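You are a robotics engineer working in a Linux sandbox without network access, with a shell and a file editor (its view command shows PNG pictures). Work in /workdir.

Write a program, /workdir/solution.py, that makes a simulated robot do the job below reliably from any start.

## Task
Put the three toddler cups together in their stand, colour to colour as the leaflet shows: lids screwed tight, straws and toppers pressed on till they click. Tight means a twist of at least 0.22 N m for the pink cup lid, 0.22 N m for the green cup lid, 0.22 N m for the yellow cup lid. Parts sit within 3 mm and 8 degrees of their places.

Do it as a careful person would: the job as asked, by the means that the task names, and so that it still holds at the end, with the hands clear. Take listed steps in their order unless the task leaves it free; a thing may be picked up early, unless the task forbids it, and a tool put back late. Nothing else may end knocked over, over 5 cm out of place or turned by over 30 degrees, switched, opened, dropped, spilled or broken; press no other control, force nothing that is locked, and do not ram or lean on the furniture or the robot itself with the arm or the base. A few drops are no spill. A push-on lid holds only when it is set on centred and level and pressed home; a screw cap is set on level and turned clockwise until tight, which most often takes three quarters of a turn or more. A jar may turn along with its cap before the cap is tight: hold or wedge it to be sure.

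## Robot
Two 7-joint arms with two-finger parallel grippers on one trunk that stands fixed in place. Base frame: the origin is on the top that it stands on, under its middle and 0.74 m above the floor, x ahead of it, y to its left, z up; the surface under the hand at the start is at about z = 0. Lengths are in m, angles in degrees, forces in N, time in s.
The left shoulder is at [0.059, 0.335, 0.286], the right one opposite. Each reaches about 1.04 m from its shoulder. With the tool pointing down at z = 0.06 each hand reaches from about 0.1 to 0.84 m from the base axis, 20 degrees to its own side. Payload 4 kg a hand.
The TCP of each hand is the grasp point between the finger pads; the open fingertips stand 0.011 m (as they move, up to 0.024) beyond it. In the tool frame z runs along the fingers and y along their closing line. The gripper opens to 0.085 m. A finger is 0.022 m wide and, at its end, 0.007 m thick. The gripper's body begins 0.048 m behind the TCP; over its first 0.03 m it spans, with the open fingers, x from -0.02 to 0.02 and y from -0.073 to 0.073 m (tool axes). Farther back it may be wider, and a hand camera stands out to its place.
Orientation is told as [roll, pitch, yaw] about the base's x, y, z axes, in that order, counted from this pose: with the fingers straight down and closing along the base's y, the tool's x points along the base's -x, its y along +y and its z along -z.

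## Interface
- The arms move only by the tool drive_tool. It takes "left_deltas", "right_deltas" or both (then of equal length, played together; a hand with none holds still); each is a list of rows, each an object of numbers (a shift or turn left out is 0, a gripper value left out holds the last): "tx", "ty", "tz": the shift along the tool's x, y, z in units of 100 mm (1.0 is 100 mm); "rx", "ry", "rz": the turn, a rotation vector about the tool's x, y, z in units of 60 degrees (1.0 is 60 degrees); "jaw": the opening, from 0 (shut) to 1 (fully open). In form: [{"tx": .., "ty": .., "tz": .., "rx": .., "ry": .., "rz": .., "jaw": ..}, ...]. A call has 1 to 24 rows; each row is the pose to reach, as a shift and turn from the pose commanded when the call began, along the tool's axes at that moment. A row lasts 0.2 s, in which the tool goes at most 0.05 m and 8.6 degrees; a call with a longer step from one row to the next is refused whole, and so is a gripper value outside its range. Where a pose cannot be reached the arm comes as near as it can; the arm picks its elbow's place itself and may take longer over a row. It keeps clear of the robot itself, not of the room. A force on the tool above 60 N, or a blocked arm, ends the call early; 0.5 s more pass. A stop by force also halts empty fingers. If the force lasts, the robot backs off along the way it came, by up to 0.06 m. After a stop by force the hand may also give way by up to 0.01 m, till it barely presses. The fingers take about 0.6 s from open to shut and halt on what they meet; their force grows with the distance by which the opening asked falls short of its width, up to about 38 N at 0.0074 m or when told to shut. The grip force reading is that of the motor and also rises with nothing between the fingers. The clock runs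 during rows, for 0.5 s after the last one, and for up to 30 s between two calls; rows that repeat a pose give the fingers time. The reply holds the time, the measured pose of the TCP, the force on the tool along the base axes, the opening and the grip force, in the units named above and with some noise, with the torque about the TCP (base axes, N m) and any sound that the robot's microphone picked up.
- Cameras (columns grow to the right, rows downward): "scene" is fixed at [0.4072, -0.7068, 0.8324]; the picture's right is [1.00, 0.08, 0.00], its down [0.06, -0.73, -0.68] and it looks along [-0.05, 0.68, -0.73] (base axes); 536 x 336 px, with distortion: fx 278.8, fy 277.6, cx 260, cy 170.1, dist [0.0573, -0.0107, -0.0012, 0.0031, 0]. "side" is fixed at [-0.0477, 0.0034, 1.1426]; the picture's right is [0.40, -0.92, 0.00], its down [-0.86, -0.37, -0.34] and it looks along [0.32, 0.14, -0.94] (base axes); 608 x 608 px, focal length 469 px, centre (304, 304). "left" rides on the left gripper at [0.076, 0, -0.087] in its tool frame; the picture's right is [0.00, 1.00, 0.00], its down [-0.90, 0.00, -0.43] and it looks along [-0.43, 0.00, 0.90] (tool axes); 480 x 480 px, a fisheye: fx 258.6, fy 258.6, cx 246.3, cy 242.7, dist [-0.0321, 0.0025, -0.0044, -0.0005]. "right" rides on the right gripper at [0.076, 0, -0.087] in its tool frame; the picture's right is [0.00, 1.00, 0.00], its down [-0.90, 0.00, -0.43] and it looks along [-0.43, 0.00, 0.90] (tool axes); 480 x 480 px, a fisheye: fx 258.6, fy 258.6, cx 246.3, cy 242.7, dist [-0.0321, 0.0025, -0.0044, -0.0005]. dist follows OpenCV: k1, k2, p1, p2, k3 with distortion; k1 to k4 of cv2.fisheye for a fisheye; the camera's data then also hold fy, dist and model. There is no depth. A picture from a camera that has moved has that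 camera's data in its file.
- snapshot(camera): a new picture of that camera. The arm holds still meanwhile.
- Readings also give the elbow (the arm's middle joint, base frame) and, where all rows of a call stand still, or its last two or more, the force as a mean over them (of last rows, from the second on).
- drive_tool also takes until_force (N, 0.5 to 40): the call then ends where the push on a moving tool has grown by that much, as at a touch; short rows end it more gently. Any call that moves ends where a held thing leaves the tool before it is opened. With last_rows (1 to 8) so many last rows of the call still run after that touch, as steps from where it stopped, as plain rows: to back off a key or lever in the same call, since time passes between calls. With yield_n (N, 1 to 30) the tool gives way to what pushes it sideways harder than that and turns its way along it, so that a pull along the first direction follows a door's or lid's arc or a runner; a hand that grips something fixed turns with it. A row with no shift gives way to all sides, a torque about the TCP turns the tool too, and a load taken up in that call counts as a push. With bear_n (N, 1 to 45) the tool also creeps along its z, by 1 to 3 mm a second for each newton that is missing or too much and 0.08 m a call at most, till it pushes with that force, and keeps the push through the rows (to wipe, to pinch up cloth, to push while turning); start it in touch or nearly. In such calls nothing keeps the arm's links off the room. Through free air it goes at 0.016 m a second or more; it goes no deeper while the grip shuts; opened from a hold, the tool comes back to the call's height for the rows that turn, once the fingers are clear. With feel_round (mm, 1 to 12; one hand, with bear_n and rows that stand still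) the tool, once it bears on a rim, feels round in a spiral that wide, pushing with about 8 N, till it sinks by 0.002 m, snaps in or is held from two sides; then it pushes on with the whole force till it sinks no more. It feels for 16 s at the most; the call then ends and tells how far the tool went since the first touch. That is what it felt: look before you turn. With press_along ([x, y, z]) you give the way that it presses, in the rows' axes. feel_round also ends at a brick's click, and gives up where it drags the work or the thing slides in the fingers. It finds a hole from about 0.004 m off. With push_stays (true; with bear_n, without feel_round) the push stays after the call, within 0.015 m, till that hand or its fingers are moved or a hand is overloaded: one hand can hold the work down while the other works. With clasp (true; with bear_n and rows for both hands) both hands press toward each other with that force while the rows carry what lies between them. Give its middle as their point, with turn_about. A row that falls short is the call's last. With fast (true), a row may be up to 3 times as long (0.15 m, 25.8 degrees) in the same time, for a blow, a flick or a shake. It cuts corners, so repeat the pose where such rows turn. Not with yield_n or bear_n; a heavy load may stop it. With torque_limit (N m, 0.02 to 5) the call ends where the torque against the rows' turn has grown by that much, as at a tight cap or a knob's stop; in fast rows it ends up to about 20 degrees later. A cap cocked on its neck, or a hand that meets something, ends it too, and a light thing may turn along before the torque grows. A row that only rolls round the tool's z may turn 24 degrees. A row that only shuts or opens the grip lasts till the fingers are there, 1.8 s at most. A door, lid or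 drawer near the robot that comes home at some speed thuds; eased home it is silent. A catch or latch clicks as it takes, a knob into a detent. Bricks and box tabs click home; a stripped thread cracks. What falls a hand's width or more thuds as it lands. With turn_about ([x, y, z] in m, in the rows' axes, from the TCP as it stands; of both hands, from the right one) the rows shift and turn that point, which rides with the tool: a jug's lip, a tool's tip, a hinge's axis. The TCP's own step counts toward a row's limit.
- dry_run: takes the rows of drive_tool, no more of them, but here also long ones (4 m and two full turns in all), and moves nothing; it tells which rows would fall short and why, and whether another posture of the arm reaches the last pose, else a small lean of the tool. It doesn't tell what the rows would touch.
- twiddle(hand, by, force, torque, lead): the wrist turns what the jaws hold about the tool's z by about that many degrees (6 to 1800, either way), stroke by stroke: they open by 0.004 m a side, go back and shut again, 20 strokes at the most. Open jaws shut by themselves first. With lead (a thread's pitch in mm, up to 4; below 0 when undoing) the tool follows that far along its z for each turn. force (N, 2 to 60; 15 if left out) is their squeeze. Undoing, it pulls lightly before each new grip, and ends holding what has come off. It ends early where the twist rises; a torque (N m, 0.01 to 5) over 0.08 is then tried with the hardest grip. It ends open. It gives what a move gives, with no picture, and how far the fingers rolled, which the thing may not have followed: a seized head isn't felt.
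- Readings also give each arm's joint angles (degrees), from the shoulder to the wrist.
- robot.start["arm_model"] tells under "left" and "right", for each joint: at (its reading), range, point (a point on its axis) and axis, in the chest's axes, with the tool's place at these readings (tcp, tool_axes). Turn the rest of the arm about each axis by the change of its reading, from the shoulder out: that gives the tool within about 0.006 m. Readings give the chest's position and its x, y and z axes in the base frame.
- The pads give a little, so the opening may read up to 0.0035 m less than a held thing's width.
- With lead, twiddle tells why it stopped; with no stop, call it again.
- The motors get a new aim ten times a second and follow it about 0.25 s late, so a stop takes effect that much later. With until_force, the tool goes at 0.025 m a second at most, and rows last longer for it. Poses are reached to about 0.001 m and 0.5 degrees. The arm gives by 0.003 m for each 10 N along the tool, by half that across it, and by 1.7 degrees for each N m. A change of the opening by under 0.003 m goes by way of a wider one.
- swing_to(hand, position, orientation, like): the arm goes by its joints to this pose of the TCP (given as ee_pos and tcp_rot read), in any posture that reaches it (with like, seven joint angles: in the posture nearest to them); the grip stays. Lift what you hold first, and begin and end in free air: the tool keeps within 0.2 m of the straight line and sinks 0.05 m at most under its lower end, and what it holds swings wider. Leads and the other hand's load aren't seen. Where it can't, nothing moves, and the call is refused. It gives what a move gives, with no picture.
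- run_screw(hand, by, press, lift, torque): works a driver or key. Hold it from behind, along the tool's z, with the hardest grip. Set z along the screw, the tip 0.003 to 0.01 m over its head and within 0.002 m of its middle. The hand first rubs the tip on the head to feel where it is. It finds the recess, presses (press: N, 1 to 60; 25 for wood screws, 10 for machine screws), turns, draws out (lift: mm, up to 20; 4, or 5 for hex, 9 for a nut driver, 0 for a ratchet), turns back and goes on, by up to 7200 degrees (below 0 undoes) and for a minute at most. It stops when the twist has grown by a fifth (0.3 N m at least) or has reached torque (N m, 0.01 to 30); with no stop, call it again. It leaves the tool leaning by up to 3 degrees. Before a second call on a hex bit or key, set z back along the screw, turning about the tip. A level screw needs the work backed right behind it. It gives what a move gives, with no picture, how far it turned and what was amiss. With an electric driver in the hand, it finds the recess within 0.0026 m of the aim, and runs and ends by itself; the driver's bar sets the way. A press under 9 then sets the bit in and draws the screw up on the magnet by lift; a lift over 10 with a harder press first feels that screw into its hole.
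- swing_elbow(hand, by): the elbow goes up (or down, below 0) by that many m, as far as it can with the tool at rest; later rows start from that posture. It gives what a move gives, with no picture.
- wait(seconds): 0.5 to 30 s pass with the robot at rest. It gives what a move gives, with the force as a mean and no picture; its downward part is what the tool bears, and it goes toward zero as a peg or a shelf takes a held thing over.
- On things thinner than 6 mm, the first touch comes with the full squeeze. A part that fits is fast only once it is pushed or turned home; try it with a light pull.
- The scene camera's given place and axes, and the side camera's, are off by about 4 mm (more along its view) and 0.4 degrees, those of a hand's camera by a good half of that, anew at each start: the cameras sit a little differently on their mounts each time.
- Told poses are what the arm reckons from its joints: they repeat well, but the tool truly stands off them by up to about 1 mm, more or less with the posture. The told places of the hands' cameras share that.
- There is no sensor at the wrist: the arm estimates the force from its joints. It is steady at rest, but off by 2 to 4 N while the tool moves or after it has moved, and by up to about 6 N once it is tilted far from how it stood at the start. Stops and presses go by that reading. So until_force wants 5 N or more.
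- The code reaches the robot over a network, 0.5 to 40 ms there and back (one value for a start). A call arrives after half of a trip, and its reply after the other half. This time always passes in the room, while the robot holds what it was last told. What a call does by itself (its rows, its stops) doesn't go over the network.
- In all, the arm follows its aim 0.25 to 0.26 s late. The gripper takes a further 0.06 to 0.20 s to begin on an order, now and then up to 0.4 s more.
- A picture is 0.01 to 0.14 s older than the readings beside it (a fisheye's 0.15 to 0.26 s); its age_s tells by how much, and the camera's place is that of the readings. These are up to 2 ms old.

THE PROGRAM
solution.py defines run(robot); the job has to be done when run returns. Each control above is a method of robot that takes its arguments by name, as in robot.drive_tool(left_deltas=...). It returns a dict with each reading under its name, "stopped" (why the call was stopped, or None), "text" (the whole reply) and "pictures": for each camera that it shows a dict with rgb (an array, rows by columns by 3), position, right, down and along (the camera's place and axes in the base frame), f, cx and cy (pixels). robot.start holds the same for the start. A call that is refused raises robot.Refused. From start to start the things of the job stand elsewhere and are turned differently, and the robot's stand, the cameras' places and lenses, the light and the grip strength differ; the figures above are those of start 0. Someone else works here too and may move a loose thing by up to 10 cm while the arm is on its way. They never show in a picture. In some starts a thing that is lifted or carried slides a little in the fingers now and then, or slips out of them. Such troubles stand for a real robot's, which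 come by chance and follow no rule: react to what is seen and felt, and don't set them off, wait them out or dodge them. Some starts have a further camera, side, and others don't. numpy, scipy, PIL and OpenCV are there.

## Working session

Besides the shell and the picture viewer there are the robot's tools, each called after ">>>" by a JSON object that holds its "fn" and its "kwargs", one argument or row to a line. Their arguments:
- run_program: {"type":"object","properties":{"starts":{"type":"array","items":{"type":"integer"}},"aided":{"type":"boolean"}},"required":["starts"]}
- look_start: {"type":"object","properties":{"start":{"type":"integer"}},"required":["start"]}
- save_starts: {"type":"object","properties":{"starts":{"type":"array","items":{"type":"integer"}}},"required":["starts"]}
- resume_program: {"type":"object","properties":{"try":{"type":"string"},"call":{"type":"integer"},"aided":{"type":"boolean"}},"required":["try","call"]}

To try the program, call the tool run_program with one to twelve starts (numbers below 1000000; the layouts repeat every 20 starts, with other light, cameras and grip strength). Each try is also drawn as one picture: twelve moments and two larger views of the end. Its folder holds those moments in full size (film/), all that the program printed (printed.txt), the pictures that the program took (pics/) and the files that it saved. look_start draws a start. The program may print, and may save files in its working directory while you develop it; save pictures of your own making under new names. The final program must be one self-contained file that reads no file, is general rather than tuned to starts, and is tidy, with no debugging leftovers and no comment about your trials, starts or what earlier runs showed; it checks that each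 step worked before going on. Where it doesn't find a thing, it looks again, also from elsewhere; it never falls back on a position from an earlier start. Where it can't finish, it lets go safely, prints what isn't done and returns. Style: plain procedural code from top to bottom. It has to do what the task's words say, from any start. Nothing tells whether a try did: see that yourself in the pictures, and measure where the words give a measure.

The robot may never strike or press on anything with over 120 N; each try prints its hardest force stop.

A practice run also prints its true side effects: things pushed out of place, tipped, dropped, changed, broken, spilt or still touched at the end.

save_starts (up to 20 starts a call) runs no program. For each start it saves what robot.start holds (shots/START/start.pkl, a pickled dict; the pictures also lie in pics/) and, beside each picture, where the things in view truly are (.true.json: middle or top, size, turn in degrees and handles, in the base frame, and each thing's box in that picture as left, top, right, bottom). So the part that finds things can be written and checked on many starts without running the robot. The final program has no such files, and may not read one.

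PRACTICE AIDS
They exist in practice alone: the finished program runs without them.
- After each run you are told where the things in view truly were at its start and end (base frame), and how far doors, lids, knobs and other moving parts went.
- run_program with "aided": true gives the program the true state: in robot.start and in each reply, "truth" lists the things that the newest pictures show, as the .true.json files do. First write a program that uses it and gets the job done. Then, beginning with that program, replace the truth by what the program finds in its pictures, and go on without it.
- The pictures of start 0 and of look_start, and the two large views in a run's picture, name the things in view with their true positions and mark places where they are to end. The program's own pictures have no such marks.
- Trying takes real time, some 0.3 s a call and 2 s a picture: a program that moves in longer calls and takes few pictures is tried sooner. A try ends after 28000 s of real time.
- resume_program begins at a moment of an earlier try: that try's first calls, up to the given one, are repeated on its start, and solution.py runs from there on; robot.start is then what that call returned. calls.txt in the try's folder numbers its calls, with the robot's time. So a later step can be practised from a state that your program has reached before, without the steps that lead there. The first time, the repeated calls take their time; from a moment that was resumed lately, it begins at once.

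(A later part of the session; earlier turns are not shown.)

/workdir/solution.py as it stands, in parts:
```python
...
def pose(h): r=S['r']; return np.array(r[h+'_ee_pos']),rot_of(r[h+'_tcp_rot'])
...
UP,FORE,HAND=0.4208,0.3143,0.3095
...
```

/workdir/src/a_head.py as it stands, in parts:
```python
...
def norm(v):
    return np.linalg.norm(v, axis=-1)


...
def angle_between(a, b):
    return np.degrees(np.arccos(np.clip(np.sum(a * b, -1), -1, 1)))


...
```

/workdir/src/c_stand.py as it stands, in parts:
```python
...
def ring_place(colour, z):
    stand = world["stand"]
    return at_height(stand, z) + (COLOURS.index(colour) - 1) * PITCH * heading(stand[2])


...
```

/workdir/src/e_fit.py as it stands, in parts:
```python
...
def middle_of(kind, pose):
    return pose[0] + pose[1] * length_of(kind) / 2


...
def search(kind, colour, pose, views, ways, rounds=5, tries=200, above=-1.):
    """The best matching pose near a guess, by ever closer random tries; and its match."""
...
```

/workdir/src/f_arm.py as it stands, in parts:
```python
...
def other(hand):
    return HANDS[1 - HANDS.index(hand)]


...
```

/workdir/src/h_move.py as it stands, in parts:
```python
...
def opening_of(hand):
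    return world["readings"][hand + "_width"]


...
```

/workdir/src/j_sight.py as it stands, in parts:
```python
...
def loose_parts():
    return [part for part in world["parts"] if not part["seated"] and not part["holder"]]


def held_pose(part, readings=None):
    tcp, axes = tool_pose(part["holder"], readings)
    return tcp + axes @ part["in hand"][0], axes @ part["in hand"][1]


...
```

```bash
cd /workdir && cat dev/load.py dev/data.py dev/u18.py dev/u15.py dev/u2.py; cat truth.py; ls runs; ls shots/0; python3 -c "
import json;print(json.dumps(json.load(open('shots/0/pics/000_scene.true.json')))[:1500])" 2>/dev/null || ls -R shots/0
```

```text
import sys,glob,pickle,time; sys.path.insert(0,'/workdir/dev')
for f in sorted(glob.glob('/workdir/src/*.py')): exec(compile(open(f).read(),f,'exec'))
from mont import mont
from data import survey
np.set_printoptions(precision=4,suppress=True,linewidth=170)
def load_views(s):
    d=survey(s); world.clear(); world['mount']={h:np.zeros(6) for h in HANDS}
    world['gains']={h:np.median([white_balance(p['rgb']) for p in d['pics'] if p['hand']==h and p['tag']=='survey'],0).astype(np.float32) for h in HANDS}
    V=[]; world['lever']={h:np.array([0,-.031,-.1112]) for h in HANDS}
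    for p in d['pics']:
        h=p['hand']
        if h+'_ee_pos' not in p['read']:
            M=np.array([[0,1,0],[-.90267,0,-.43034],[-.43034,0,.90267]]); A=camera_axes(p)
            p['read']={h+'_ee_pos':p['position']-world['lever'][h]@A,h+'_tcp_rot':Rotation.from_matrix(A.T@M@FINGERS_DOWN).as_euler('xyz',degrees=True),h+'_width':.085}
        v=make_view(p['hand'],p,p['read']); v['tag']=p['tag']; v['read']=p['read']; V.append(v)
    return d,V
def u8(x): return np.clip(x,0,255).astype(np.uint8)
def rect(v,o,ex,ey,w,h,res,gain=1,step=None):
    a,b=np.meshgrid(np.arange(int(w/res)+1)*res-w/2,np.arange(int(h/res)+1)*res-h/2)
    X=np.array(o,float)+a[...,None]*np.array(ex)+b[...,None]*np.array(ey)
    im=u8(cv2.remap(v['rgb'],project(v,X).astype(np.float32),None,cv2.INTER_CUBIC)*gain).copy()
    if step:
        o2=im.copy()
        for k in range(-int(w/2/step),int(w/2/step)+1):
            x=int(round((k*step+w/2)/res)); cv2.line(o2,(x,0),(x,im.shape[0]),(0,0,255) if k else (255,0,0),1); cv2.putText(im,str(int(round(k*step*1000))),(x+2,12),0,0.35,(255,0,0))
        for k in range(-int(h/2/step),int(h/2/step)+1):
            y=int(round((k*step+h/2)/res)); cv2.line(o2,(0,y),(im.shape[1],y),(0,0,255) if k else (255,0,0),1); cv2.putText(im,str(int(round(-k*step*1000))),(2,y-2),0,0.35,(255,0,0))
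        im=cv2.addWeighted(im,0.7,o2,0.3,0)
    return im
def calibrated(s):
    d,V=load_views(s); world['stand']=find_stand([v for v in V if v['tag']=='survey'])
    for h in HANDS:
        R=[v for v in V if v['hand']==h]
        if any(v['tag']=='calib' for v in R): calibrate(h,R)
    return d,V
def cloud(V):
    sift=cv2.SIFT_create(contrastThreshold=.015); F=[sift.detectAndCompute(cv2.resize(u8(v['rgb']),None,fx=2,fy=2),u8(cv2.resize(v['clear'],None,fx=2,fy=2))) for v in V]; out=[]
    def rays(v,px):
        n=(px-v['centre'])/v['focal']; rd=norm(n); t=rd.copy(); k=v['dist']
        for _ in range(8): t=rd/(1+t**2*(k[0]+t**2*(k[1]+t**2*(k[2]+t**2*k[3]))))
        return np.c_[n/rd[:,None]*np.sin(t)[:,None],np.cos(t)]@v['axes']
    for i in range(len(V)):
        for j in range(i):
            if not .05<norm(V[i]['eye']-V[j]['eye'])<.3: continue
            M=[m for m,n in cv2.BFMatcher().knnMatch(F[i][1],F[j][1],k=2) if m.distance<.7*n.distance]
            if not M: continue
            a=rays(V[i],np.array([F[i][0][m.queryIdx].pt for m in M])/2-.25); b=rays(V[j],np.array([F[j][0][m.trainIdx].pt for m in M])/2-.25)
            w=V[j]['eye']-V[i]['eye']; n=np.cross(a,b); t=np.sum(np.cross(w,b)*n,1)/np.sum(n*n,1); ok=(np.abs(unit(n)@w)<.0015)&(t>0)&(norm(n)>.15)
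            out.append((V[i]['eye']+a*t[:,None])[ok])
    return np.concatenate(out)
def overlay(v,items,size=None,n=260,gain=1,c=None):
    kind,pose=items[0][:2]; c=middle_of(kind,pose) if c is None else c; uv=project(v,c); half=(size or max(length_of(kind),.06)*1.35)/2/norm(c-v['eye'])*v['focal'][0]; k=n/2/half
    M=np.array([[k,0,n/2-k*uv[0]],[0,k,n/2-k*uv[1]]]); im=u8(cv2.warpAffine(v['rgb']*gain,M,(n,n),flags=cv2.INTER_CUBIC)).copy()
    for it in items:
        p,nm,b=outline(it[0],it[1],v,*it[2:])
        for q,bb in zip(project(v,p),b):
            x,y=M@[*q,1]
            if abs(x)<1e4 and abs(y)<1e4: cv2.circle(im,(int(round(x*16)),int(round(y*16))),12,(0,0,255) if bb else (255,0,0),-1,cv2.LINE_AA,4)
    return im
def kind_of(name):
    for k,n in (('boot','boot'),('cup','toddler'),('seal','seal'),('lid','lid'),('straw','drinking'),('topper','topper')):
        if n in name: break
    else: return None,None
    c=[c for c in COLOURS if c in name]+[{'r':'pink','f':'green','c':'yellow'}.get(name[0])]
    return k,c[0]
def loadpic(f,h='right'):
    P=pickle.load(open(f,'rb')); world.setdefault('mount',{h:np.zeros(6) for h in HANDS}); world['gains']={h:white_balance(P['rgb']).astype(np.float32)}; return make_view(P,h)
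import glob,pickle
def survey(s):
    f=sorted(glob.glob(f'/workdir/runs/01[1-4]_start{100+s}/survey.pkl'))[-1]
    d=pickle.load(open(f,'rb'))
    for i,p in enumerate(d['pics']): p.setdefault('tag','survey' if i<12 else 'calib')
    return d
_s=survey
def survey(s):
    if s<100: return _s(s)
    return pickle.load(open(sorted(glob.glob(f'/workdir/runs/*_start{s}/survey.pkl'))[-1],'rb'))
exec(open('dev/load.py').read())
for s in map(int,sys.argv[1:]):
    world.clear(); world.update(pickle.load(open(f'v/world{s}.pkl','rb'))); world['last hand']='right'
    world['readings']={**{h+'_width':.07 for h in HANDS},**{h+'_joint angles':parked(h)[2] for h in HANDS}}
    out=[]; t0=time.time()
    for p in world['parts']: p.update(seated=False,holder=None)
    for p in world['parts'][:12]:
        k=p['kind']; p.update(pose=(ring_place(p['colour'],SEATED[k]+.004*(k=='lid')),UP),seated=True)
        if k=='lid':
            try: P=plan_screwing(p); a=P['holding']['in hand'][1]; out.append(f"{P['hand'][0]}{P['cost']:.0f} lean{np.degrees(np.arctan2(a[0],-a[2])):.0f} j7={P['over']['joints'][6]:.0f} {P['beside']['joints'].round().astype(int)}")
            except RuntimeError as e: out.append('NONE')
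    print(s,f'{time.time()-t0:.0f}s',' | '.join(out),flush=True)
exec(open('dev/load.py').read())
for s in map(int,sys.argv[1:]):
    world.clear(); world.update(pickle.load(open(f'v/world{s}.pkl','rb')))
    world['readings']={**{h+'_width':.085 for h in HANDS},**{h+'_joint angles':parked(h)[2] for h in HANDS}}
    out=[]; t0=time.time()
    for p in world['parts']:
        k=p['kind']; goal=(ring_place(p['colour'],SEATED[k]),UP)
        if p['pose'][1][2]<-.9: p['pose']=resting(k,middle_of(k,p['pose']),0)
        P=plan_carry(p,goal,HOVER[k]-SEATED[k])
        if P: 
            a=P['grip']['in hand'][1]; out.append(f"{k[:2]}:{P['hand'][0]}{P['cost']:.0f}"+(f"/{np.degrees(np.arctan2(a[0],-a[2])):.0f}" if a[2]>-.999 else '')+('n' if P['grip']['width']==.024 else ''))
        else: out.append(f"{k[:2]}:NONE{middle_of(k,p['pose'])[:2].round(2)}")
        p.update(pose=goal,seated=True)
    print(s,f'{time.time()-t0:.0f}s',' '.join(out),flush=True)
exec(open('dev/load.py').read())
for s in map(int,sys.argv[1:]):
    d,V=load_views(s); V=[v for v in V if v['tag']=='survey']
    t0=time.time()
    world['stand']=find_stand(V); find_room(V)
    world['parts']=[dict(kind=k,colour=c,pose=None) for k in STEPS for c in COLOURS]
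    find_parts(V,world['parts'])
    out=[]
    for p in world['parts']:
        T=[t for t in d['truth'] if kind_of(t['name'])[0]==p['kind'] and (p['kind']=='seal' or kind_of(t['name'])[1]==p['colour'])]
        if p['pose'] is None: out.append(f"{p['colour'][0]}{p['kind']}:MISSING"); continue
        m=middle_of(p['kind'],p['pose']); e=min([norm((m-t['centre'])[:2])*1000 for t in T],default=-1)
        out.append(f"{p['colour'][0]}{p['kind']}:{p['score']:.2f}/{e:.0f}"+(f"t{angle_between(p['pose'][1],UP):.0f}" if not p['pose'][1][2]>.999 else '')+('!!' if e>7 else ''))
    S=[c for c in world['debug'] if c[1]=='seal']; T=[t for t in d['truth'] if 'seal' in t['name']]
    false=max([c[0] for c in S if min(norm((middle_of('seal',c[3])-t['centre'])[:2]) for t in T)>.03],default=0)
    print(s,f'{time.time()-t0:.0f}s',' '.join(out),f'falseseal {false:.2f}',len(S),flush=True)
import json,glob
def things(s):
    out=[]
    for f in glob.glob(f'/workdir/shots/{s}/pics/*.true.json'):
        for t in json.load(open(f))['things']:
            if not any(o['name']==t['name'] and o['centre']==t['centre'] for o in out): out.append(t)
    return sorted(out,key=lambda t:t['name'])
if __name__=='__main__':
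    import pickle
    for s in range(20):
        st=pickle.load(open(f'shots/{s}/start.pkl','rb'))
        print('---',s,list(st['pictures']),st['left_ee_pos'],st['right_ee_pos'], st['chest position'])
        for t in things(s): print('  ',t['name'][:22].ljust(22),t['centre'],t['yaw'],t['tilt'],t['foot_top_z'], t['size'] if s<1 else '')
002_start0
003_start8
004_start8
005_start28
006_start28
007_start28
008_start28
009_start28
010_start28
011_start100
011_start105
012_start101
012_start102
012_start103
013_start104
013_start105
013_start106
013_start107
013_start108
013_start109
013_start110
013_start111
013_start112
014_start113
014_start114
014_start115
014_start116
014_start117
014_start118
014_start119
015_start120
015_start126
015_start135
pics
start.pkl
{"time_s": 0.0, "things": [{"name": "bamboo cup stand", "centre": [0.351, 0.143, 0.013], "size": [0.3, 0.1, 0.026], "yaw": -77.0, "tilt": 0, "foot_top_z": [0.0, 0.026], "box": [248, 131, 281, 184]}, {"name": "pink cup boot", "centre": [0.248, 0.377, 0.021], "size": [0.058, 0.058, 0.034], "yaw": 39.0, "tilt": 0, "foot_top_z": [0.004, 0.038], "box": [239, 111, 251, 124]}, {"name": "pink toddler cup", "centre": [0.14, 0.262, 0.048], "size": [0.052, 0.052, 0.095], "yaw": -19.0, "tilt": 0, "foot_top_z": [0.0, 0.095], "box": [211, 115, 224, 139]}, {"name": "straw seal", "centre": [0.358, -0.394, 0.017], "size": [0.048, 0.048, 0.098], "yaw": 155.0, "tilt": 74, "foot_top_z": [-0.024, 0.058], "box": [242, 265, 264, 299]}, {"name": "green cup boot", "centre": [0.25, 0.545, 0.021], "size": [0.058, 0.058, 0.034], "yaw": -5.0, "tilt": 0, "foot_top_z": [0.004, 0.038], "box": [244, 92, 255, 104]}, {"name": "green toddler cup", "centre": [0.338, 0.544, 0.052], "size": [0.052, 0.052, 0.095], "yaw": -34.0, "tilt": 0, "foot_top_z":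 [0.004, 0.099]}, {"name": "straw seal", "centre": [0.185, -0.311, 0.018], "size": [0.048, 0.048, 0.098], "yaw": -32.0, "tilt": 82, "foot_top_z": [-0.017, 0.054], "box": [184, 239, 210, 265]}, {"name": "yellow cup boot", "centre": [0.146, 0.505, 0.017], "size": [0.058, 0.058, 0.034], "yaw": 26.0, "tilt": 0, "foot_top_z": [0.0, 0.034], "box": [223, 96, 234, 108]}, {"name": "yellow toddler cup", "centre": [0.458, 0.453, 0.052], "size": [0.052, 0.052, 0.095], "yaw": -109
```

```bash
cd /workdir && cat dev/exp6.py | head -60; ls runs/010_start28 runs/010_start28/pics | head -30; head -20 runs/010_start28/calls.txt | cut -c1-250; sed -i '/world\["candidates"\]/d' src/g_find.py
```

```text
def run(robot):
    init(robot); kinit(robot.start); out=[]; truth={}
    def shot(h,tag,w=True):
        if w: call('wait',seconds=0.5)
        r=call('snapshot',camera=h); P=dict(r['pictures'][h]); P['read']={k:v for k,v in S['r'].items() if k.startswith(('left_','right_'))}; P['hand']=h; P['tag']=tag; out.append(P)
        for t in r['truth']: truth[(t['name'],round(t['centre'][0],2),round(t['centre'][1],2))]=t
    def sw(h,p,R,sw=0):
        q=[x for x in iks(h,p,R,sws=(sw,)) if abs(x[4])<120 and abs(x[2])<90]
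        if not q: return False
        t0=S['r']['time_s']; q0=np.array(S['r'][h+'_joint angles'])
        try: call('swing_to',hand=h,position=[float(x) for x in p],orientation=[float(x) for x in rpy_of(R)],like=[float(x) for x in q[0]])
        except robot.Refused as e: print('refused',h,p,e); return False
        log.append((S['r']['time_s']-t0,q0,q[0],np.array(S['r'][h+'_joint angles']),p,np.array(S['r'][h+'_ee_pos']),R,pose(h)[1]))
        return True
    log=[]
    sw('right',[0.39,-0.42,0.3],tool(180)); sw('left',[0.39,0.42,0.3],tool(180))
    c=[t for t in robot.start['truth'] if 'stand' in t['name']][0]['centre']
    for h in ('left','right'):
        sg=1 if h=='left' else -1
        for x,y in ((0.39,0.30),(0.39,0.09),(0.25,0.09),(0.27,0.30)):
            if sw(h,[x,y*sg,0.27],tool(180)): shot(h,'survey')
        p=[min(c[0],0.33)-0.03,c[1],0.19]
        az=np.degrees(np.arctan2(p[1]-0.33*sg,p[0]-0.06))
        for d in (0,-60,-120):
            if sw(h,p,tool(180+az+d)): shot(h,'calib')
        for d in (0,60,120):
            if sw(h,p,tool(180+az+d)): shot(h,'calib')
        p[2]=0.14
        for d in (120,0,-120):
            if sw(h,p,tool(180+az+d)): shot(h,'low')
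        p[2]=0.17
        for s in (-25,25):
            if sw(h,p,tool(180+az),s): shot(h,'elbow')
        for pit in (-25,35):
            if sw(h,p,tool(180+az,pit)): shot(h,'tilt')
        sw(h,[0.39,0.42*sg,0.3],tool(180))
    pickle.dump(dict(pics=out,truth=list(truth.values()),log=log,start={k:v for k,v in robot.start.items()}),open('survey.pkl','wb'))
runs/010_start28:
calls.txt
film
film.png
frog_at.pkl
frog_at.png
frog_held.pkl
frog_held.png
frog_hover.pkl
frog_hover.png
frog_on.pkl
frog_on.png
frog_over.pkl
frog_over.png
pics
printed.txt
solution.py
straw_at.pkl
straw_at.png
straw_held.pkl
straw_held.png
straw_hover.pkl
straw_hover.png
straw_in.pkl
straw_in.png
straw_on.pkl
straw_on.png
straw_over.pkl
straw_over.png
straw_side.pkl
1 0.8 s drive_tool
2 12.2 s swing_to
3 12.9 s drive_tool
4 17.4 s swing_to
5 21.3 s swing_to
6 22.6 s drive_tool
7 22.6 s snapshot
8 23.6 s drive_tool
9 24.3 s drive_tool
10 24.3 s snapshot
11 25.9 s drive_tool
12 27.6 s drive_tool
13 27.6 s snapshot
14 34.4 s swing_to
15 35.7 s drive_tool
16 35.7 s snapshot
17 36.4 s drive_tool
18 37.5 s wait
19 38.2 s drive_tool
20 38.9 s drive_tool
```

```bash
cd /workdir && cat > dev/wrap.py <<'EOF'


# ======================================================= DEV WRAPPER
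import pickle, time, traceback, re, copy, base64, zlib
DBG = {"n": CALL0, "pics": [], "truth": {}, "calls": []}
np.set_printoptions(precision=4, suppress=True, linewidth=200)
def _say(*a): print(f"[{DBG['n']} {world['readings']['time_s']:.0f}s]", *a, flush=True)
_command = command
def command(name, **a):
    DBG["n"] += 1
    robot = world["robot"]; box = {}
    class Spy:
        Refused = robot.Refused
        def __getattr__(self, k):
            def f(**kw):
                try: box["r"] = getattr(robot, k)(**kw)
                except robot.Refused as e:
                    _say("REFUSED", k, str(e)[:200]); DBG["n"] -= REFUSED_UNCOUNTED; raise
                return box["r"]
            return f
    world["robot"] = Spy()
    try: return _command(name, **a)
    finally:
        world["robot"] = robot
        r = box.get("r")
        if r:
            slim = {k: v for k, v in r.items() if k not in ("pictures",)}
            DBG["calls"].append((DBG["n"], name, a, slim))
            if name == "snapshot":
                with open(f"pic_{DBG['n']:04d}.pkl", "wb") as f:
                    pickle.dump((a["camera"], r["pictures"][a["camera"]], {k: v for k, v in world["readings"].items() if k != "pictures"}, r.get("truth")), f)
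            if r.get("truth"): DBG["truth"] = r["truth"]
            heard = re.findall(r"heard[^\n]*", r["text"])
            h = a.get("hand") or ("left" if "left_deltas" in a else "right")
            opts = {k: v for k, v in a.items() if k in ("bear_n", "feel_round", "until_force", "torque_limit")}
            if r.get("stopped") or heard or "feel_round" in a:
                _say("  cmd", name, h, opts, "stopped:", r.get("stopped"), heard, "pos", r.get(h + "_ee_pos"), "F", r.get(h + "_ft_force"), r["text"][-400:] if "feel_round" in a else "")
def _truth(part, pose):
    names = {"boot": "boot", "cup": "toddler", "seal": "seal", "lid": "lid", "straw": "drinking", "topper": "topper"}
    m = middle_of(part["kind"], pose)
    T = [t for t in DBG["truth"] if names[part["kind"]] in t["name"] and norm(np.array(t["centre"]) - m) < .04]
    if not T: return "no truth"
    t = min(T, key=lambda t: norm(np.array(t["centre"]) - m))
    return f"err {np.round((m - t['centre']) * 1000, 1)} tilt {angle_between(pose[1], UP):.1f}/{t['tilt']}"
def _wrap(name, before=None, after=None):
    f = globals()[name]
    def g(*a, **k):
        if before: before(*a, **k)
        t0 = time.process_time(); r = f(*a, **k)
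        if after: DBG["cpu"] = time.process_time() - t0; after(r, *a, **k)
        return r
    globals()[name] = g
def _nm(p): return p["colour"] + " " + p["kind"]
def _dump(tag):
    w = {k: v for k, v in world.items() if k != "robot"}
    w["readings"] = {k: v for k, v in w["readings"].items() if k != "pictures"}
    pickle.dump(w, open(f"world_{DBG['n']:04d}_{tag}.pkl", "wb"))
_scores = []
_wrap("search", after=lambda r, *a, **k: _scores.append(r[1]))
_wrap("fit", before=lambda p: (_dump("fit"), _say("=== FIT", _nm(p), "try", p["tries"], None if p["pose"] is None else (middle_of(p["kind"], p["pose"]), p["pose"][1]))))
_wrap("screw_on", before=lambda p: (_dump("screw"), _say("--- SCREW", _nm(p))))
_wrap("put_in_stand", before=lambda p, s: _dump("put"))
_wrap("relay", before=lambda p: _say("--- RELAY", _nm(p)))
_wrap("survey", before=lambda: _say("--- SURVEY"))
_wrap("take_stock", after=lambda r, v: _say("stock", f"cpu {DBG['cpu']:.0f}", world["stand"], " ".join(f"{p['colour'][0]}{p['kind']}:" + ("MISSING" if p["pose"] is None else f"{p.get('score', 0):.2f}t{angle_between(p['pose'][1], UP):.0f}") for p in loose_parts())))
_wrap("calibrate", after=lambda r, h, v: _say("calibrate", h, r, world["mount"][h] * 1000, world["stand"]))
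def _plan(r, p, *a, **k):
    if r: _say("plan", r["hand"], f"cost {r['cost']:.0f} lean {np.degrees(np.arctan2(r['grip']['in hand'][1][0], -r['grip']['in hand'][1][2])):.0f} w {r['grip']['width']} open {r['pick']['opening']:.3f}/{r['put']['opening']:.3f} cpu {DBG['cpu']:.1f}")
    else: _say("plan NONE")
_wrap("plan_carry", after=_plan)
_wrap("measure", after=lambda r, p, v: _say("measure", len(v), f"score {_scores[-1]:.2f}", middle_of(p["kind"], p["pose"]), _truth(p, p["pose"])))
_wrap("refresh", after=lambda r, v, pt: r and _say("GONE", [(_nm(p), p["pose"] and middle_of(p["kind"], p["pose"])) for p in r]))
_wrap("measure_in_hand", before=lambda p, v: DBG.update(was=p["in hand"]), after=lambda r, p, v: _say("in hand", f"score {_scores[-1]:.2f} w {opening_of(p['holder']):.4f}", "CHANGED" if DBG["was"] is not p["in hand"] else "", np.round(1000 * (p["in hand"][0] - DBG["was"][0]), 1), f"{angle_between(p['in hand'][1], DBG['was'][1]):.1f}", _truth(p, held_pose(p))))
_wrap("measure_seated", after=lambda r, p, v, *a: _say("seated", _nm(p), r, f"score {_scores[-1]:.2f}", p["pose"][0], "off ring", np.round(1000 * (p["pose"][0] - ring_place(p["colour"], 0))[:2], 1), _truth(p, p["pose"])))
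_wrap("measure_stand", after=lambda r, v: _say("stand", r, world["stand"]))
_wrap("insert", after=lambda r, p, *a: _say("insert", r, "foot", held_pose(p)[0], "F", world["readings"][p["holder"] + "_ft_force"]))
_wrap("reach_in", after=lambda r, h, *a: _say("gripped", h, opening_of(h), world["readings"][h + "_grip_force"], "F", world["readings"][h + "_ft_force"]))
_wrap("plan_screwing", after=lambda r, l: _say("screw plan", r["hand"], f"cost {r['cost']:.0f} cpu {DBG['cpu']:.0f}", r["over"]["joints"].round(), r["beside"]["joints"].round()))
_wrap("roll", after=lambda r, h, d, s, **k: (k or s == 1) and _say("roll", h, d, k, "z", r[h + "_ee_pos"][2], "T", r[h + "_torque"][2], r[other(h) + "_torque"][2], "F", r[h + "_ft_force"], "j", np.round(r[h + "_joint angles"]).astype(int)))
_run = run
def run(robot):
    try:
        if STATE:
            _gb = globals()["get_bearings"]
            def restore(start):
                w = pickle.loads(zlib.decompress(base64.b64decode(STATE))); w.pop("readings")
                world.update(w)
                for p in world["parts"]:
                    if not p["done"]: p["tries"] = 0
            globals()["get_bearings"] = restore
        _run(robot)
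    except BaseException:
        traceback.print_exc(); print(traceback.format_exc())
    finally:
        _dump("end"); _say("END")
        pickle.dump(DBG["calls"], open("calls.pkl", "wb"))
EOF
cat > dev/build.py <<'EOF'
"""build.py [final | debug [world.pkl]]"""
import sys,glob,base64,zlib,re
src="\n\n\n".join(open(f).read().strip("\n") for f in sorted(glob.glob('/workdir/src/*.py')))+"\n"
if sys.argv[1]=='debug':
    state,n='',0
    if len(sys.argv)>2:
        state=base64.b64encode(zlib.compress(open(sys.argv[2],'rb').read())).decode(); n=int(re.search(r'world_(\d+)',sys.argv[2]).group(1)); print('resume at call',n)
    src+=f"\nSTATE={state!r}\nCALL0={n}\nREFUSED_UNCOUNTED=0\n"+open('/workdir/dev/wrap.py').read()
open('/workdir/solution.py','w').write(src); compile(src,'solution.py','exec'); print(len(src.splitlines()),'lines')
EOF
python3 dev/build.py debug; python3 -m pyflakes solution.py 2>&1 | head
```

```text
1898 lines
python3.13: No module named pyflakes
```

>>> {"fn": "run_program", "kwargs": {
  "starts": [0,2,4,7],
  "aided": true
}}

```text
start 0: the program ran to its end; ended at 2056 s after 1431 calls; force stops 0; side effects: none; picture: runs/016_start0/film.png
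truly, at the start (base frame, m): bamboo cup stand middle [0.351, 0.143, 0.013], turned -77.0 degrees; pink cup boot middle [0.248, 0.377, 0.021], turned 39.0 degrees; pink toddler cup middle [0.14, 0.262, 0.048], turned -19.0 degrees; straw seal middle [0.358, -0.394, 0.017], turned 155.0 degrees; green cup boot middle [0.25, 0.545, 0.021], turned -5.0 degrees; green toddler cup middle [0.338, 0.544, 0.052], turned -34.0 degrees; straw seal middle [0.185, -0.311, 0.018], turned -32.0 degrees; yellow cup boot middle [0.146, 0.505, 0.017], turned 26.0 degrees; yellow toddler cup middle [0.458, 0.453, 0.052], turned -109.0 degrees; straw seal middle [0.577, -0.328, 0.015], turned 180.0 degrees; pink cup lid middle [0.329, -0.257, 0.023], turned 43.0 degrees; pink drinking straw middle [0.583, -0.241, 0.026], turned 148.0 degrees; rabbit topper middle [0.464, 0.585, 0.032], turned 68.0 degrees; green cup lid middle [0.373, -0.101, 0.019], turned 76.0 degrees; green drinking straw middle [0.293, -0.348, 0.03], turned 134.0 degrees; frog topper middle [0.402, 0.571, 0.026], turned -178.0 degrees
truly, at the end (base frame, m): bamboo cup stand middle [0.344, 0.148, 0.013], turned -80.0 degrees; pink cup boot middle [0.332, 0.248, 0.032], turned -12.0 degrees; pink toddler cup middle [0.332, 0.249, 0.066], turned 158.0 degrees; straw seal middle [0.366, 0.049, 0.079], turned 1.0 degrees; green cup boot middle [0.349, 0.15, 0.032], turned 35.0 degrees; green toddler cup middle [0.349, 0.15, 0.066], turned -10.0 degrees; straw seal middle [0.349, 0.15, 0.079], turned -80.0 degrees; yellow cup boot middle [0.366, 0.05, 0.032], turned -68.0 degrees; yellow toddler cup middle [0.366, 0.049, 0.066], turned 37.0 degrees; straw seal middle [0.332, 0.249, 0.079], turned 26.0 degrees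; pink cup lid middle [0.332, 0.249, 0.12], turned 150.0 degrees; pink drinking straw middle [0.332, 0.249, 0.155], turned -167.0 degrees; rabbit topper middle [0.2, 0.121, 0.028], turned 66.0 degrees; green cup lid middle [0.349, 0.15, 0.12], turned 14.0 degrees; green drinking straw middle [0.293, -0.348, 0.03], turned 134.0 degrees; frog topper middle [0.402, 0.571, 0.026], turned -178.0 degrees
cpu 0.1
[1341 1947s] measure 2 score 0.68 [0.1994 0.1208 0.02  ] err [-0.6  0.8 -8. ] tilt 0.0/0
[1341 1947s] plan right cost 5 lean 0 w 0.028 open 0.046/0.046 cpu 0.1
[1352 1958s] gripped right 0.0271 37.6 F [-1.3, 0.8, -2.1]
[1356 1964s] in hand score 0.89 w 0.0271  [0. 0. 0.] 0.0 err [-0.5  0.6 -8.7] tilt 0.2/0
[1356 1964s] seated pink straw False score 0.16 [0.3309 0.2489 0.129 ] off ring [5.5 3.3] err [-1.1 -0.1 -0. ] tilt 0.0/0
The pink cup's topper: its seat isn't where it was
[1360 1969s] in hand score 0.87 w 0.0271  [0. 0. 0.] 0.0 err [-0.1  0.6 -9. ] tilt 0.1/0
[1365 1977s] === FIT pink topper try 5 (array([0.2009, 0.12  , 0.0202]), array([-0.0035, -0.0017,  1.    ]))
[1365 1977s] plan right cost 4 lean 0 w 0.028 open 0.046/0.046 cpu 0.1
[1369 1980s] measure 1 score 0.89 [0.2004 0.1197 0.02  ] err [-0.6  0.7 -8. ] tilt 0.0/0
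[1369 1980s] plan right cost 5 lean 0 w 0.028 open 0.046/0.046 cpu 0.1
[1373 1984s] measure 2 score 0.71 [0.2004 0.1196 0.02  ] err [-0.6  0.6 -8. ] tilt 0.0/0
[1373 1984s] plan right cost 4 lean 0 w 0.028 open 0.046/0.046 cpu 0.1
[1384 1995s] gripped right 0.0271 38.1 F [0.1, 2.8, -1.3]
[1388 2001s] in hand score 0.89 w 0.0271  [0. 0. 0.] 0.0 err [-0.6  0.4 -8.4] tilt 0.3/0
[1388 2001s] seated pink straw False score 0.19 [0.3309 0.2489 0.129 ] off ring [5.5 3.3] err [-1.1 -0.1 -0. ] tilt 0.0/0
The pink cup's topper: its seat isn't where it was
[1392 2006s] in hand score 0.88 w 0.0271  [0. 0. 0.] 0.0 err [-0.7  0.4 -8.2] tilt 0.3/0
[1397 2013s] === FIT pink topper try 6 (array([0.1998, 0.12  , 0.0202]), array([0.0017, 0.    , 1.    ]))
[1397 2013s] plan right cost 4 lean 0 w 0.028 open 0.046/0.046 cpu 0.1
[1401 2017s] measure 1 score 0.92 [0.1996 0.1199 0.02  ] err [-0.4 -0.1 -8. ] tilt 0.0/0
[1401 2017s] plan right cost 5 lean 0 w 0.028 open 0.046/0.046 cpu 0.1
[1405 2021s] measure 2 score 0.74 [0.1996 0.1199 0.02  ] err [-0.4 -0.1 -8. ] tilt 0.0/0
[1405 2021s] plan right cost 4 lean 0 w 0.028 open 0.046/0.046 cpu 0.1
[1416 2031s] gripped right 0.0271 37.5 F [0.0, -0.2, -0.3]
[1420 2037s] in hand score 0.86 w 0.0271  [0. 0. 0.] 0.0 err [-1.   0.6 -8. ] tilt 0.2/0
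[1420 2037s] seated pink straw False score 0.20 [0.3309 0.2489 0.129 ] off ring [5.5 3.3] err [-1.1 -0.1 -0. ] tilt 0.0/0
The pink cup's topper: its seat isn't where it was
[1424 2042s] in hand score 0.86 w 0.0271  [0. 0. 0.] 0.0 err [-0.9  0.1 -8.3] tilt 0.2/0
Not done: green lid, green straw, yellow straw, pink topper, green topper, yellow topper
[1431 2056s] END

start 2: the program ran to its end; ended at 1301 s after 875 calls; force stops 0; side effects: none; picture: runs/016_start2/film.png
truly, at the start (base frame, m): bamboo cup stand middle [0.308, -0.083, 0.013], turned -96.0 degrees; pink cup boot middle [0.263, 0.303, 0.021], turned -5.0 degrees; pink toddler cup middle [0.434, 0.268, 0.052], turned 64.0 degrees; straw seal middle [0.141, -0.146, 0.015], turned -35.0 degrees; green cup boot middle [0.317, 0.227, 0.021], turned -90.0 degrees; green toddler cup middle [0.45, 0.365, 0.052], turned 114.0 degrees; straw seal middle [0.403, -0.376, 0.019], turned 101.0 degrees; yellow cup boot middle [0.317, 0.403, 0.021], turned -90.0 degrees; yellow toddler cup middle [0.343, 0.152, 0.048], turned 5.0 degrees; straw seal middle [0.423, -0.578, 0.015], turned -88.0 degrees; pink cup lid middle [0.295, -0.45, 0.023], turned -162.0 degrees; pink drinking straw middle [0.508, -0.52, 0.026], turned -98.0 degrees; rabbit topper middle [0.112, 0.229, 0.028], turned -137.0 degrees; green cup lid middle [0.279, -0.353, 0.023], turned -2.0 degrees; green drinking straw middle [0.18, -0.352, 0.03], turned 82.0 degrees; frog topper middle [0.217, 0.235, 0.026], turned -59.0 degrees
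truly, at the end (base frame, m): bamboo cup stand middle [0.307, -0.083, 0.013], turned -96.0 degrees; pink cup boot middle [0.323, 0.015, 0.032], turned -10.0 degrees; pink toddler cup middle [0.323, 0.014, 0.066], turned -62.0 degrees; straw seal middle [0.141, -0.146, 0.015], turned -35.0 degrees; green cup boot middle [0.312, -0.083, 0.032], turned -106.0 degrees; green toddler cup middle [0.311, -0.083, 0.066], turned 54.0 degrees; straw seal middle [0.402, -0.37, 0.019], turned 101.0 degrees; yellow cup boot middle [0.301, -0.183, 0.032], turned -56.0 degrees; yellow toddler cup middle [0.3, -0.183, 0.066], turned -25.0 degrees; straw seal middle [0.322, 0.014, 0.079], turned 132.0 degrees; pink cup lid middle [0.323, 0.014, 0.12], turned 77.0 degrees; pink drinking straw middle [0.2, 0.06, 0.026], turned -47.0 degrees; rabbit topper middle [0.112, 0.229, 0.028], turned -137.0 degrees; green cup lid middle [0.279, -0.353, 0.023], turned -2.0 degrees; green drinking straw middle [0.18, -0.352, 0.03], turned 82.0 degrees; frog topper middle [0.217, 0.235, 0.026], turned -59.0 degrees
2003 0.0598 0.026 ] err [ 0.3 -0.2 -0. ] tilt 0.0/0
[774 1186s] plan right cost -8 lean 0 w 0.008 open 0.026/0.026 cpu 0.1
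[785 1197s] gripped right 0.0081 44.1 F [0.1, 0.4, -0.7]
[789 1202s] in hand score 0.37 w 0.0081  [0. 0. 0.] 0.0 err [-0.1 -0.2 -0.2] tilt 0.1/0
[789 1202s] seated pink lid True score 0.96 [0.3226 0.0145 0.101 ] off ring [-1.  -2.9] err [-0.4  0.5 -0.5] tilt 0.0/0
The pink cup's straw: the part can't be seen in the fingers
[798 1212s] in hand score 0.38 w 0.0081  [0. 0. 0.] 0.0 err [-0.4 -0.1  0.4] tilt 0.3/0
[803 1220s] === FIT pink straw try 5 (array([0.1996, 0.0596, 0.026 ]), array([ 0.0068, -0.0054,  1.    ]))
[803 1220s] plan right cost -8 lean 0 w 0.008 open 0.026/0.026 cpu 0.2
[806 1222s] measure 1 score 0.85 [0.1993 0.0595 0.026 ] err [ 0.3 -0.5 -0. ] tilt 0.0/0
[806 1222s] plan right cost -8 lean 0 w 0.008 open 0.026/0.026 cpu 0.2
[809 1224s] measure 2 score 0.85 [0.1994 0.0595 0.026 ] err [ 0.4 -0.5 -0. ] tilt 0.0/0
[809 1224s] plan right cost -8 lean 0 w 0.008 open 0.026/0.026 cpu 0.1
[820 1236s] gripped right 0.0081 43.9 F [-0.3, 0.6, 0.7]
[824 1240s] in hand score 0.36 w 0.0081  [0. 0. 0.] 0.0 err [-0.4 -0.3 -0.2] tilt 0.2/0
[824 1240s] seated pink lid True score 0.96 [0.3225 0.0147 0.101 ] off ring [-1.1 -2.7] err [-0.5  0.7 -0.5] tilt 0.0/0
The pink cup's straw: the part can't be seen in the fingers
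[833 1249s] in hand score 0.38 w 0.0081  [0. 0. 0.] 0.0 err [ 0.5 -0.2  0. ] tilt 0.2/0
[838 1257s] === FIT pink straw try 6 (array([0.1999, 0.0596, 0.026 ]), array([0.0003, 0.0055, 1.    ]))
[838 1257s] plan right cost -8 lean 0 w 0.008 open 0.026/0.026 cpu 0.1
[841 1260s] measure 1 score 0.88 [0.1999 0.0593 0.026 ] err [-0.1  0.3 -0. ] tilt 0.0/0
[841 1260s] plan right cost -8 lean 0 w 0.008 open 0.026/0.026 cpu 0.1
[844 1262s] measure 2 score 0.86 [0.1999 0.0593 0.026 ] err [-0.1  0.3 -0. ] tilt 0.0/0
[844 1262s] plan right cost -8 lean 0 w 0.008 open 0.026/0.026 cpu 0.2
[855 1273s] gripped right 0.0081 43.8 F [-2.3, 0.1, 0.4]
[859 1278s] in hand score 0.31 w 0.0081  [0. 0. 0.] 0.0 err [ 0.4 -0.6 -0.4] tilt 0.2/0
[859 1278s] seated pink lid True score 0.97 [0.3226 0.0144 0.101 ] off ring [-1. -3.] err [-0.4  0.4 -0.5] tilt 0.0/0
The pink cup's straw: the part can't be seen in the fingers
[868 1287s] in hand score 0.33 w 0.0081  [0. 0. 0.] 0.0 err [0.3 0.1 0.3] tilt 0.3/0
Not done: green seal, yellow seal, green lid, yellow lid, pink straw, green straw, yellow straw, pink topper, green topper, yellow topper
[875 1301s] END

start 4: the program ran to its end; ended at 2768 s after 1836 calls; force stops 0; side effects: none; picture: runs/016_start4/film.png
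truly, at the start (base frame, m): bamboo cup stand middle [0.321, 0.125, 0.013], turned 77.0 degrees; pink cup boot middle [0.301, 0.456, 0.021], turned 72.0 degrees; pink toddler cup middle [0.575, 0.423, 0.048], turned -133.0 degrees; straw seal middle [0.163, -0.051, 0.015], turned 82.0 degrees; green cup boot middle [0.382, 0.388, 0.021], turned -90.0 degrees; green toddler cup middle [0.477, 0.369, 0.052], turned -78.0 degrees; straw seal middle [0.519, -0.262, 0.017], turned -119.0 degrees; yellow cup boot middle [0.149, 0.531, 0.017], turned 3.0 degrees; yellow toddler cup middle [0.465, 0.525, 0.052], turned -55.0 degrees; straw seal middle [0.291, -0.29, 0.019], turned -156.0 degrees; pink cup lid middle [0.374, -0.431, 0.019], turned 26.0 degrees; pink drinking straw middle [0.157, -0.272, 0.026], turned 82.0 degrees; rabbit topper middle [0.174, 0.301, 0.028], turned 125.0 degrees; green cup lid middle [0.36, -0.087, 0.019], turned 101.0 degrees; green drinking straw middle [0.282, -0.426, 0.026], turned -151.0 degrees; frog topper middle [0.145, 0.442, 0.022], turned 40.0 degrees
truly, at the end (base frame, m): bamboo cup stand middle [0.32, 0.127, 0.013], turned 76.0 degrees; pink cup boot middle [0.291, 0.031, 0.032], turned 7.0 degrees; pink toddler cup middle [0.29, 0.031, 0.066], turned -2.0 degrees; straw seal middle [0.29, 0.032, 0.079], turned -18.0 degrees; green cup boot middle [0.315, 0.129, 0.032], turned -32.0 degrees; green toddler cup middle [0.315, 0.129, 0.066], turned -5.0 degrees; yellow cup boot middle [0.339, 0.224, 0.032], turned -26.0 degrees; yellow toddler cup middle [0.339, 0.224, 0.066], turned 143.0 degrees; straw seal middle [0.316, 0.129, 0.079], turned -19.0 degrees; pink cup lid middle [0.29, 0.031, 0.12], turned 122.0 degrees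; pink drinking straw middle [0.29, 0.031, 0.155], turned 81.0 degrees; rabbit topper middle [0.2, 0.119, 0.028], turned 143.0 degrees; green cup lid middle [0.315, 0.129, 0.12], turned 57.0 degrees; green drinking straw middle [0.282, -0.426, 0.026], turned -151.0 degrees; frog topper middle [0.145, 0.442, 0.022], turned 40.0 degrees; yellow cup lid middle [0.339, 0.224, 0.12], turned -110.0 degrees
ight cost 30 lean 0 w 0.028 open 0.046/0.046 cpu 0.1
[1731 2620s] measure 1 score 0.92 [0.1996 0.22   0.02  ] no truth
[1731 2620s] plan right cost 5 lean 0 w 0.028 open 0.046/0.046 cpu 0.1
[1735 2623s] measure 2 score 0.79 [0.1996 0.2201 0.02  ] no truth
[1735 2623s] plan right cost 5 lean 0 w 0.028 open 0.046/0.046 cpu 0.1
[1746 2635s] gripped right 0.0274 35.0 F [-0.6, 0.9, 0.0]
[1751 2642s] in hand score 0.88 w 0.0274  [0. 0. 0.] 0.0 no truth
[1751 2642s] seated yellow straw False score 0.27 [0.3402 0.2237 0.129 ] off ring [-0.5 -1.9] no truth
The yellow cup's topper: its seat isn't where it was
[1756 2647s] in hand score 0.89 w 0.0274  [0. 0. 0.] 0.0 no truth
[1761 2655s] === FIT pink topper try 6 (array([ 0.36  , -0.2598,  0.0238]), array([-0.0004, -0.0017,  1.    ]))
[1761 2655s] plan left cost 26 lean 0 w 0.028 open 0.046/0.046 cpu 0.1
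[1767 2668s] measure 1 score 0.90 [ 0.3594 -0.2594  0.024 ] err [-0.6  0.6 -8. ] tilt 0.0/0
[1767 2668s] plan left cost 1 lean 0 w 0.028 open 0.046/0.046 cpu 0.2
[1771 2673s] measure 2 score 0.68 [ 0.3595 -0.2595  0.024 ] err [-0.5  0.5 -8. ] tilt 0.0/0
[1771 2673s] plan left cost -0 lean 0 w 0.028 open 0.046/0.046 cpu 0.1
[1782 2684s] gripped left 0.0274 35.9 F [0.9, 0.2, -3.3]
[1787 2692s] in hand score 0.84 w 0.0274 CHANGED [-0.9  0.3  0.3] 1.3 err [-0.5  0.8 -8.6] tilt 1.3/0
[1787 2692s] seated pink straw False score 0.24 [0.2906 0.0314 0.129 ] off ring [ 1.7 -1. ] err [ 0.6  0.4 -0. ] tilt 0.0/0
The pink cup's topper: its seat isn't where it was
[1792 2700s] in hand score 0.85 w 0.0274  [0. 0. 0.] 0.0 err [-0.3  0.4 -8.9] tilt 0.2/1
[1797 2708s] === FIT yellow topper try 6 (array([0.1999, 0.2199, 0.0201]), array([-0.0009,  0.0015,  1.    ]))
[1797 2708s] plan right cost 29 lean 0 w 0.028 open 0.046/0.046 cpu 0.1
[1804 2726s] measure 1 score 0.86 [0.2005 0.2192 0.02  ] no truth
[1804 2726s] plan right cost 5 lean 0 w 0.028 open 0.046/0.046 cpu 0.1
[1808 2729s] measure 2 score 0.80 [0.2004 0.2192 0.02  ] no truth
[1808 2729s] plan right cost 5 lean 0 w 0.028 open 0.046/0.046 cpu 0.1
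[1819 2740s] gripped right 0.0274 35.9 F [-1.1, 1.1, -0.3]
[1824 2747s] in hand score 0.91 w 0.0274  [0. 0. 0.] 0.0 no truth
[1824 2747s] seated yellow straw False score 0.28 [0.3402 0.2237 0.129 ] off ring [-0.5 -1.9] no truth
The yellow cup's topper: its seat isn't where it was
[1829 2754s] in hand score 0.87 w 0.0274  [0. 0. 0.] 0.0 no truth
Not done: green lid, green straw, pink topper, green topper, yellow topper
[1836 2768s] END

start 7: the program ran to its end; ended at 2118 s after 1510 calls; force stops 0; side effects: none; picture: runs/016_start7/film.png
truly, at the start (base frame, m): bamboo cup stand middle [0.339, 0.05, 0.013], turned -94.0 degrees; pink cup boot middle [0.358, 0.415, 0.021], turned -90.0 degrees; pink toddler cup middle [0.489, 0.324, 0.052], turned -84.0 degrees; straw seal middle [0.547, -0.432, 0.017], turned -111.0 degrees; green cup boot middle [0.397, 0.249, 0.017], turned 89.0 degrees; green toddler cup middle [0.29, 0.343, 0.052], turned -179.0 degrees; straw seal middle [0.407, -0.313, 0.019], turned -107.0 degrees; yellow cup boot middle [0.358, 0.503, 0.021], turned -90.0 degrees; yellow toddler cup middle [0.453, 0.428, 0.052], turned -18.0 degrees; straw seal middle [0.237, -0.415, 0.022], turned -159.0 degrees; pink cup lid middle [0.321, -0.33, 0.023], turned -89.0 degrees; pink drinking straw middle [0.209, -0.124, 0.026], turned -138.0 degrees; rabbit topper middle [0.234, 0.494, 0.032], turned -25.0 degrees; green cup lid middle [0.572, -0.324, 0.019], turned 134.0 degrees; green drinking straw middle [0.397, -0.419, 0.03], turned 33.0 degrees; frog topper middle [0.559, 0.317, 0.022], turned -51.0 degrees
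truly, at the end (base frame, m): bamboo cup stand middle [0.341, 0.05, 0.013], turned -94.0 degrees; pink cup boot middle [0.353, 0.149, 0.032], turned -150.0 degrees; pink toddler cup middle [0.353, 0.149, 0.066], turned -178.0 degrees; straw seal middle [0.353, 0.148, 0.079], turned 124.0 degrees; green cup boot middle [0.346, 0.05, 0.032], turned -83.0 degrees; green toddler cup middle [0.347, 0.051, 0.066], turned -22.0 degrees; straw seal middle [0.341, -0.049, 0.079], turned -85.0 degrees; yellow cup boot middle [0.339, -0.049, 0.032], turned 173.0 degrees; yellow toddler cup middle [0.34, -0.049, 0.066], turned -147.0 degrees; straw seal middle [0.347, 0.05, 0.079], turned 156.0 degrees; pink cup lid middle [0.353, 0.149, 0.12], turned 150.0 degrees; pink drinking straw middle [0.2, 0.12, 0.026], turned -123.0 degrees; rabbit topper middle [0.234, 0.494, 0.032], turned -25.0 degrees; green cup lid middle [0.347, 0.051, 0.12], turned -154.0 degrees; green drinking straw middle [0.397, -0.419, 0.03], turned 33.0 degrees; frog topper middle [0.559, 0.317, 0.022], turned -51.0 degrees
0.008 open 0.026/0.026 cpu 0.2
[1404 1998s] measure 1 score 0.94 [0.1998 0.0001 0.026 ] no truth
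[1404 1998s] plan right cost -7 lean 0 w 0.008 open 0.026/0.026 cpu 0.2
[1407 2000s] measure 2 score 0.87 [0.2   0.    0.026] no truth
[1407 2000s] plan right cost -7 lean 0 w 0.008 open 0.026/0.026 cpu 0.2
[1418 2011s] gripped right 0.008 34.8 F [-0.8, -2.5, -0.5]
[1422 2017s] in hand score 0.35 w 0.0080  [0. 0. 0.] 0.0 no truth
[1422 2017s] seated yellow lid True score 0.92 [ 0.34   -0.0495  0.101 ] off ring [0.6 0.4] no truth
The yellow cup's straw: the part can't be seen in the fingers
[1431 2026s] in hand score 0.36 w 0.0080  [0. 0. 0.] 0.0 no truth
[1436 2034s] === FIT pink straw try 6 (array([0.1997, 0.1199, 0.0279]), array([0.0017, 0.0017, 1.    ]))
[1436 2034s] plan right cost 14 lean 0 w 0.008 open 0.026/0.026 cpu 0.1
[1440 2037s] measure 1 score 0.93 [0.1997 0.1196 0.026 ] err [-0.3 -0.4 -0. ] tilt 0.0/0
[1440 2037s] plan right cost -2 lean 0 w 0.008 open 0.026/0.026 cpu 0.1
[1443 2040s] measure 2 score 0.89 [0.1997 0.1196 0.026 ] err [-0.3 -0.4 -0. ] tilt 0.0/0
[1443 2040s] plan right cost -2 lean 0 w 0.008 open 0.026/0.026 cpu 0.1
[1454 2050s] gripped right 0.008 34.8 F [0.8, -1.3, -0.7]
[1458 2056s] in hand score 0.32 w 0.0080  [0. 0. 0.] 0.0 err [0.3 0.2 0.3] tilt 0.2/0
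[1458 2056s] seated pink lid True score 0.96 [0.3532 0.1486 0.101 ] off ring [ 1.4 -1.1] err [ 0.2 -0.4 -0.5] tilt 0.0/0
The pink cup's straw: the part can't be seen in the fingers
[1467 2065s] in hand score 0.36 w 0.0080  [0. 0. 0.] 0.0 err [-0.4  0.5 -0.3] tilt 0.2/0
[1472 2073s] === FIT yellow straw try 6 (array([0.2002, 0.0006, 0.0262]), array([-0.0072,  0.0001,  1.    ]))
[1472 2073s] plan right cost 10 lean 0 w 0.008 open 0.026/0.026 cpu 0.2
[1476 2077s] measure 1 score 0.88 [0.2008 0.0006 0.026 ] no truth
[1476 2077s] plan right cost -7 lean 0 w 0.008 open 0.026/0.026 cpu 0.2
[1479 2080s] measure 2 score 0.83 [0.2007 0.0006 0.026 ] no truth
[1479 2080s] plan right cost -7 lean 0 w 0.008 open 0.026/0.026 cpu 0.2
[1490 2090s] gripped right 0.008 34.7 F [0.6, -1.1, -0.4]
[1494 2096s] in hand score 0.35 w 0.0080  [0. 0. 0.] 0.0 no truth
[1494 2096s] seated yellow lid True score 0.93 [ 0.34   -0.0496  0.101 ] off ring [0.7 0.3] no truth
The yellow cup's straw: the part can't be seen in the fingers
[1503 2105s] in hand score 0.36 w 0.0080  [0. 0. 0.] 0.0 no truth
Not done: green lid, pink straw, green straw, yellow straw, pink topper, green topper, yellow topper
[1510 2118s] END
```

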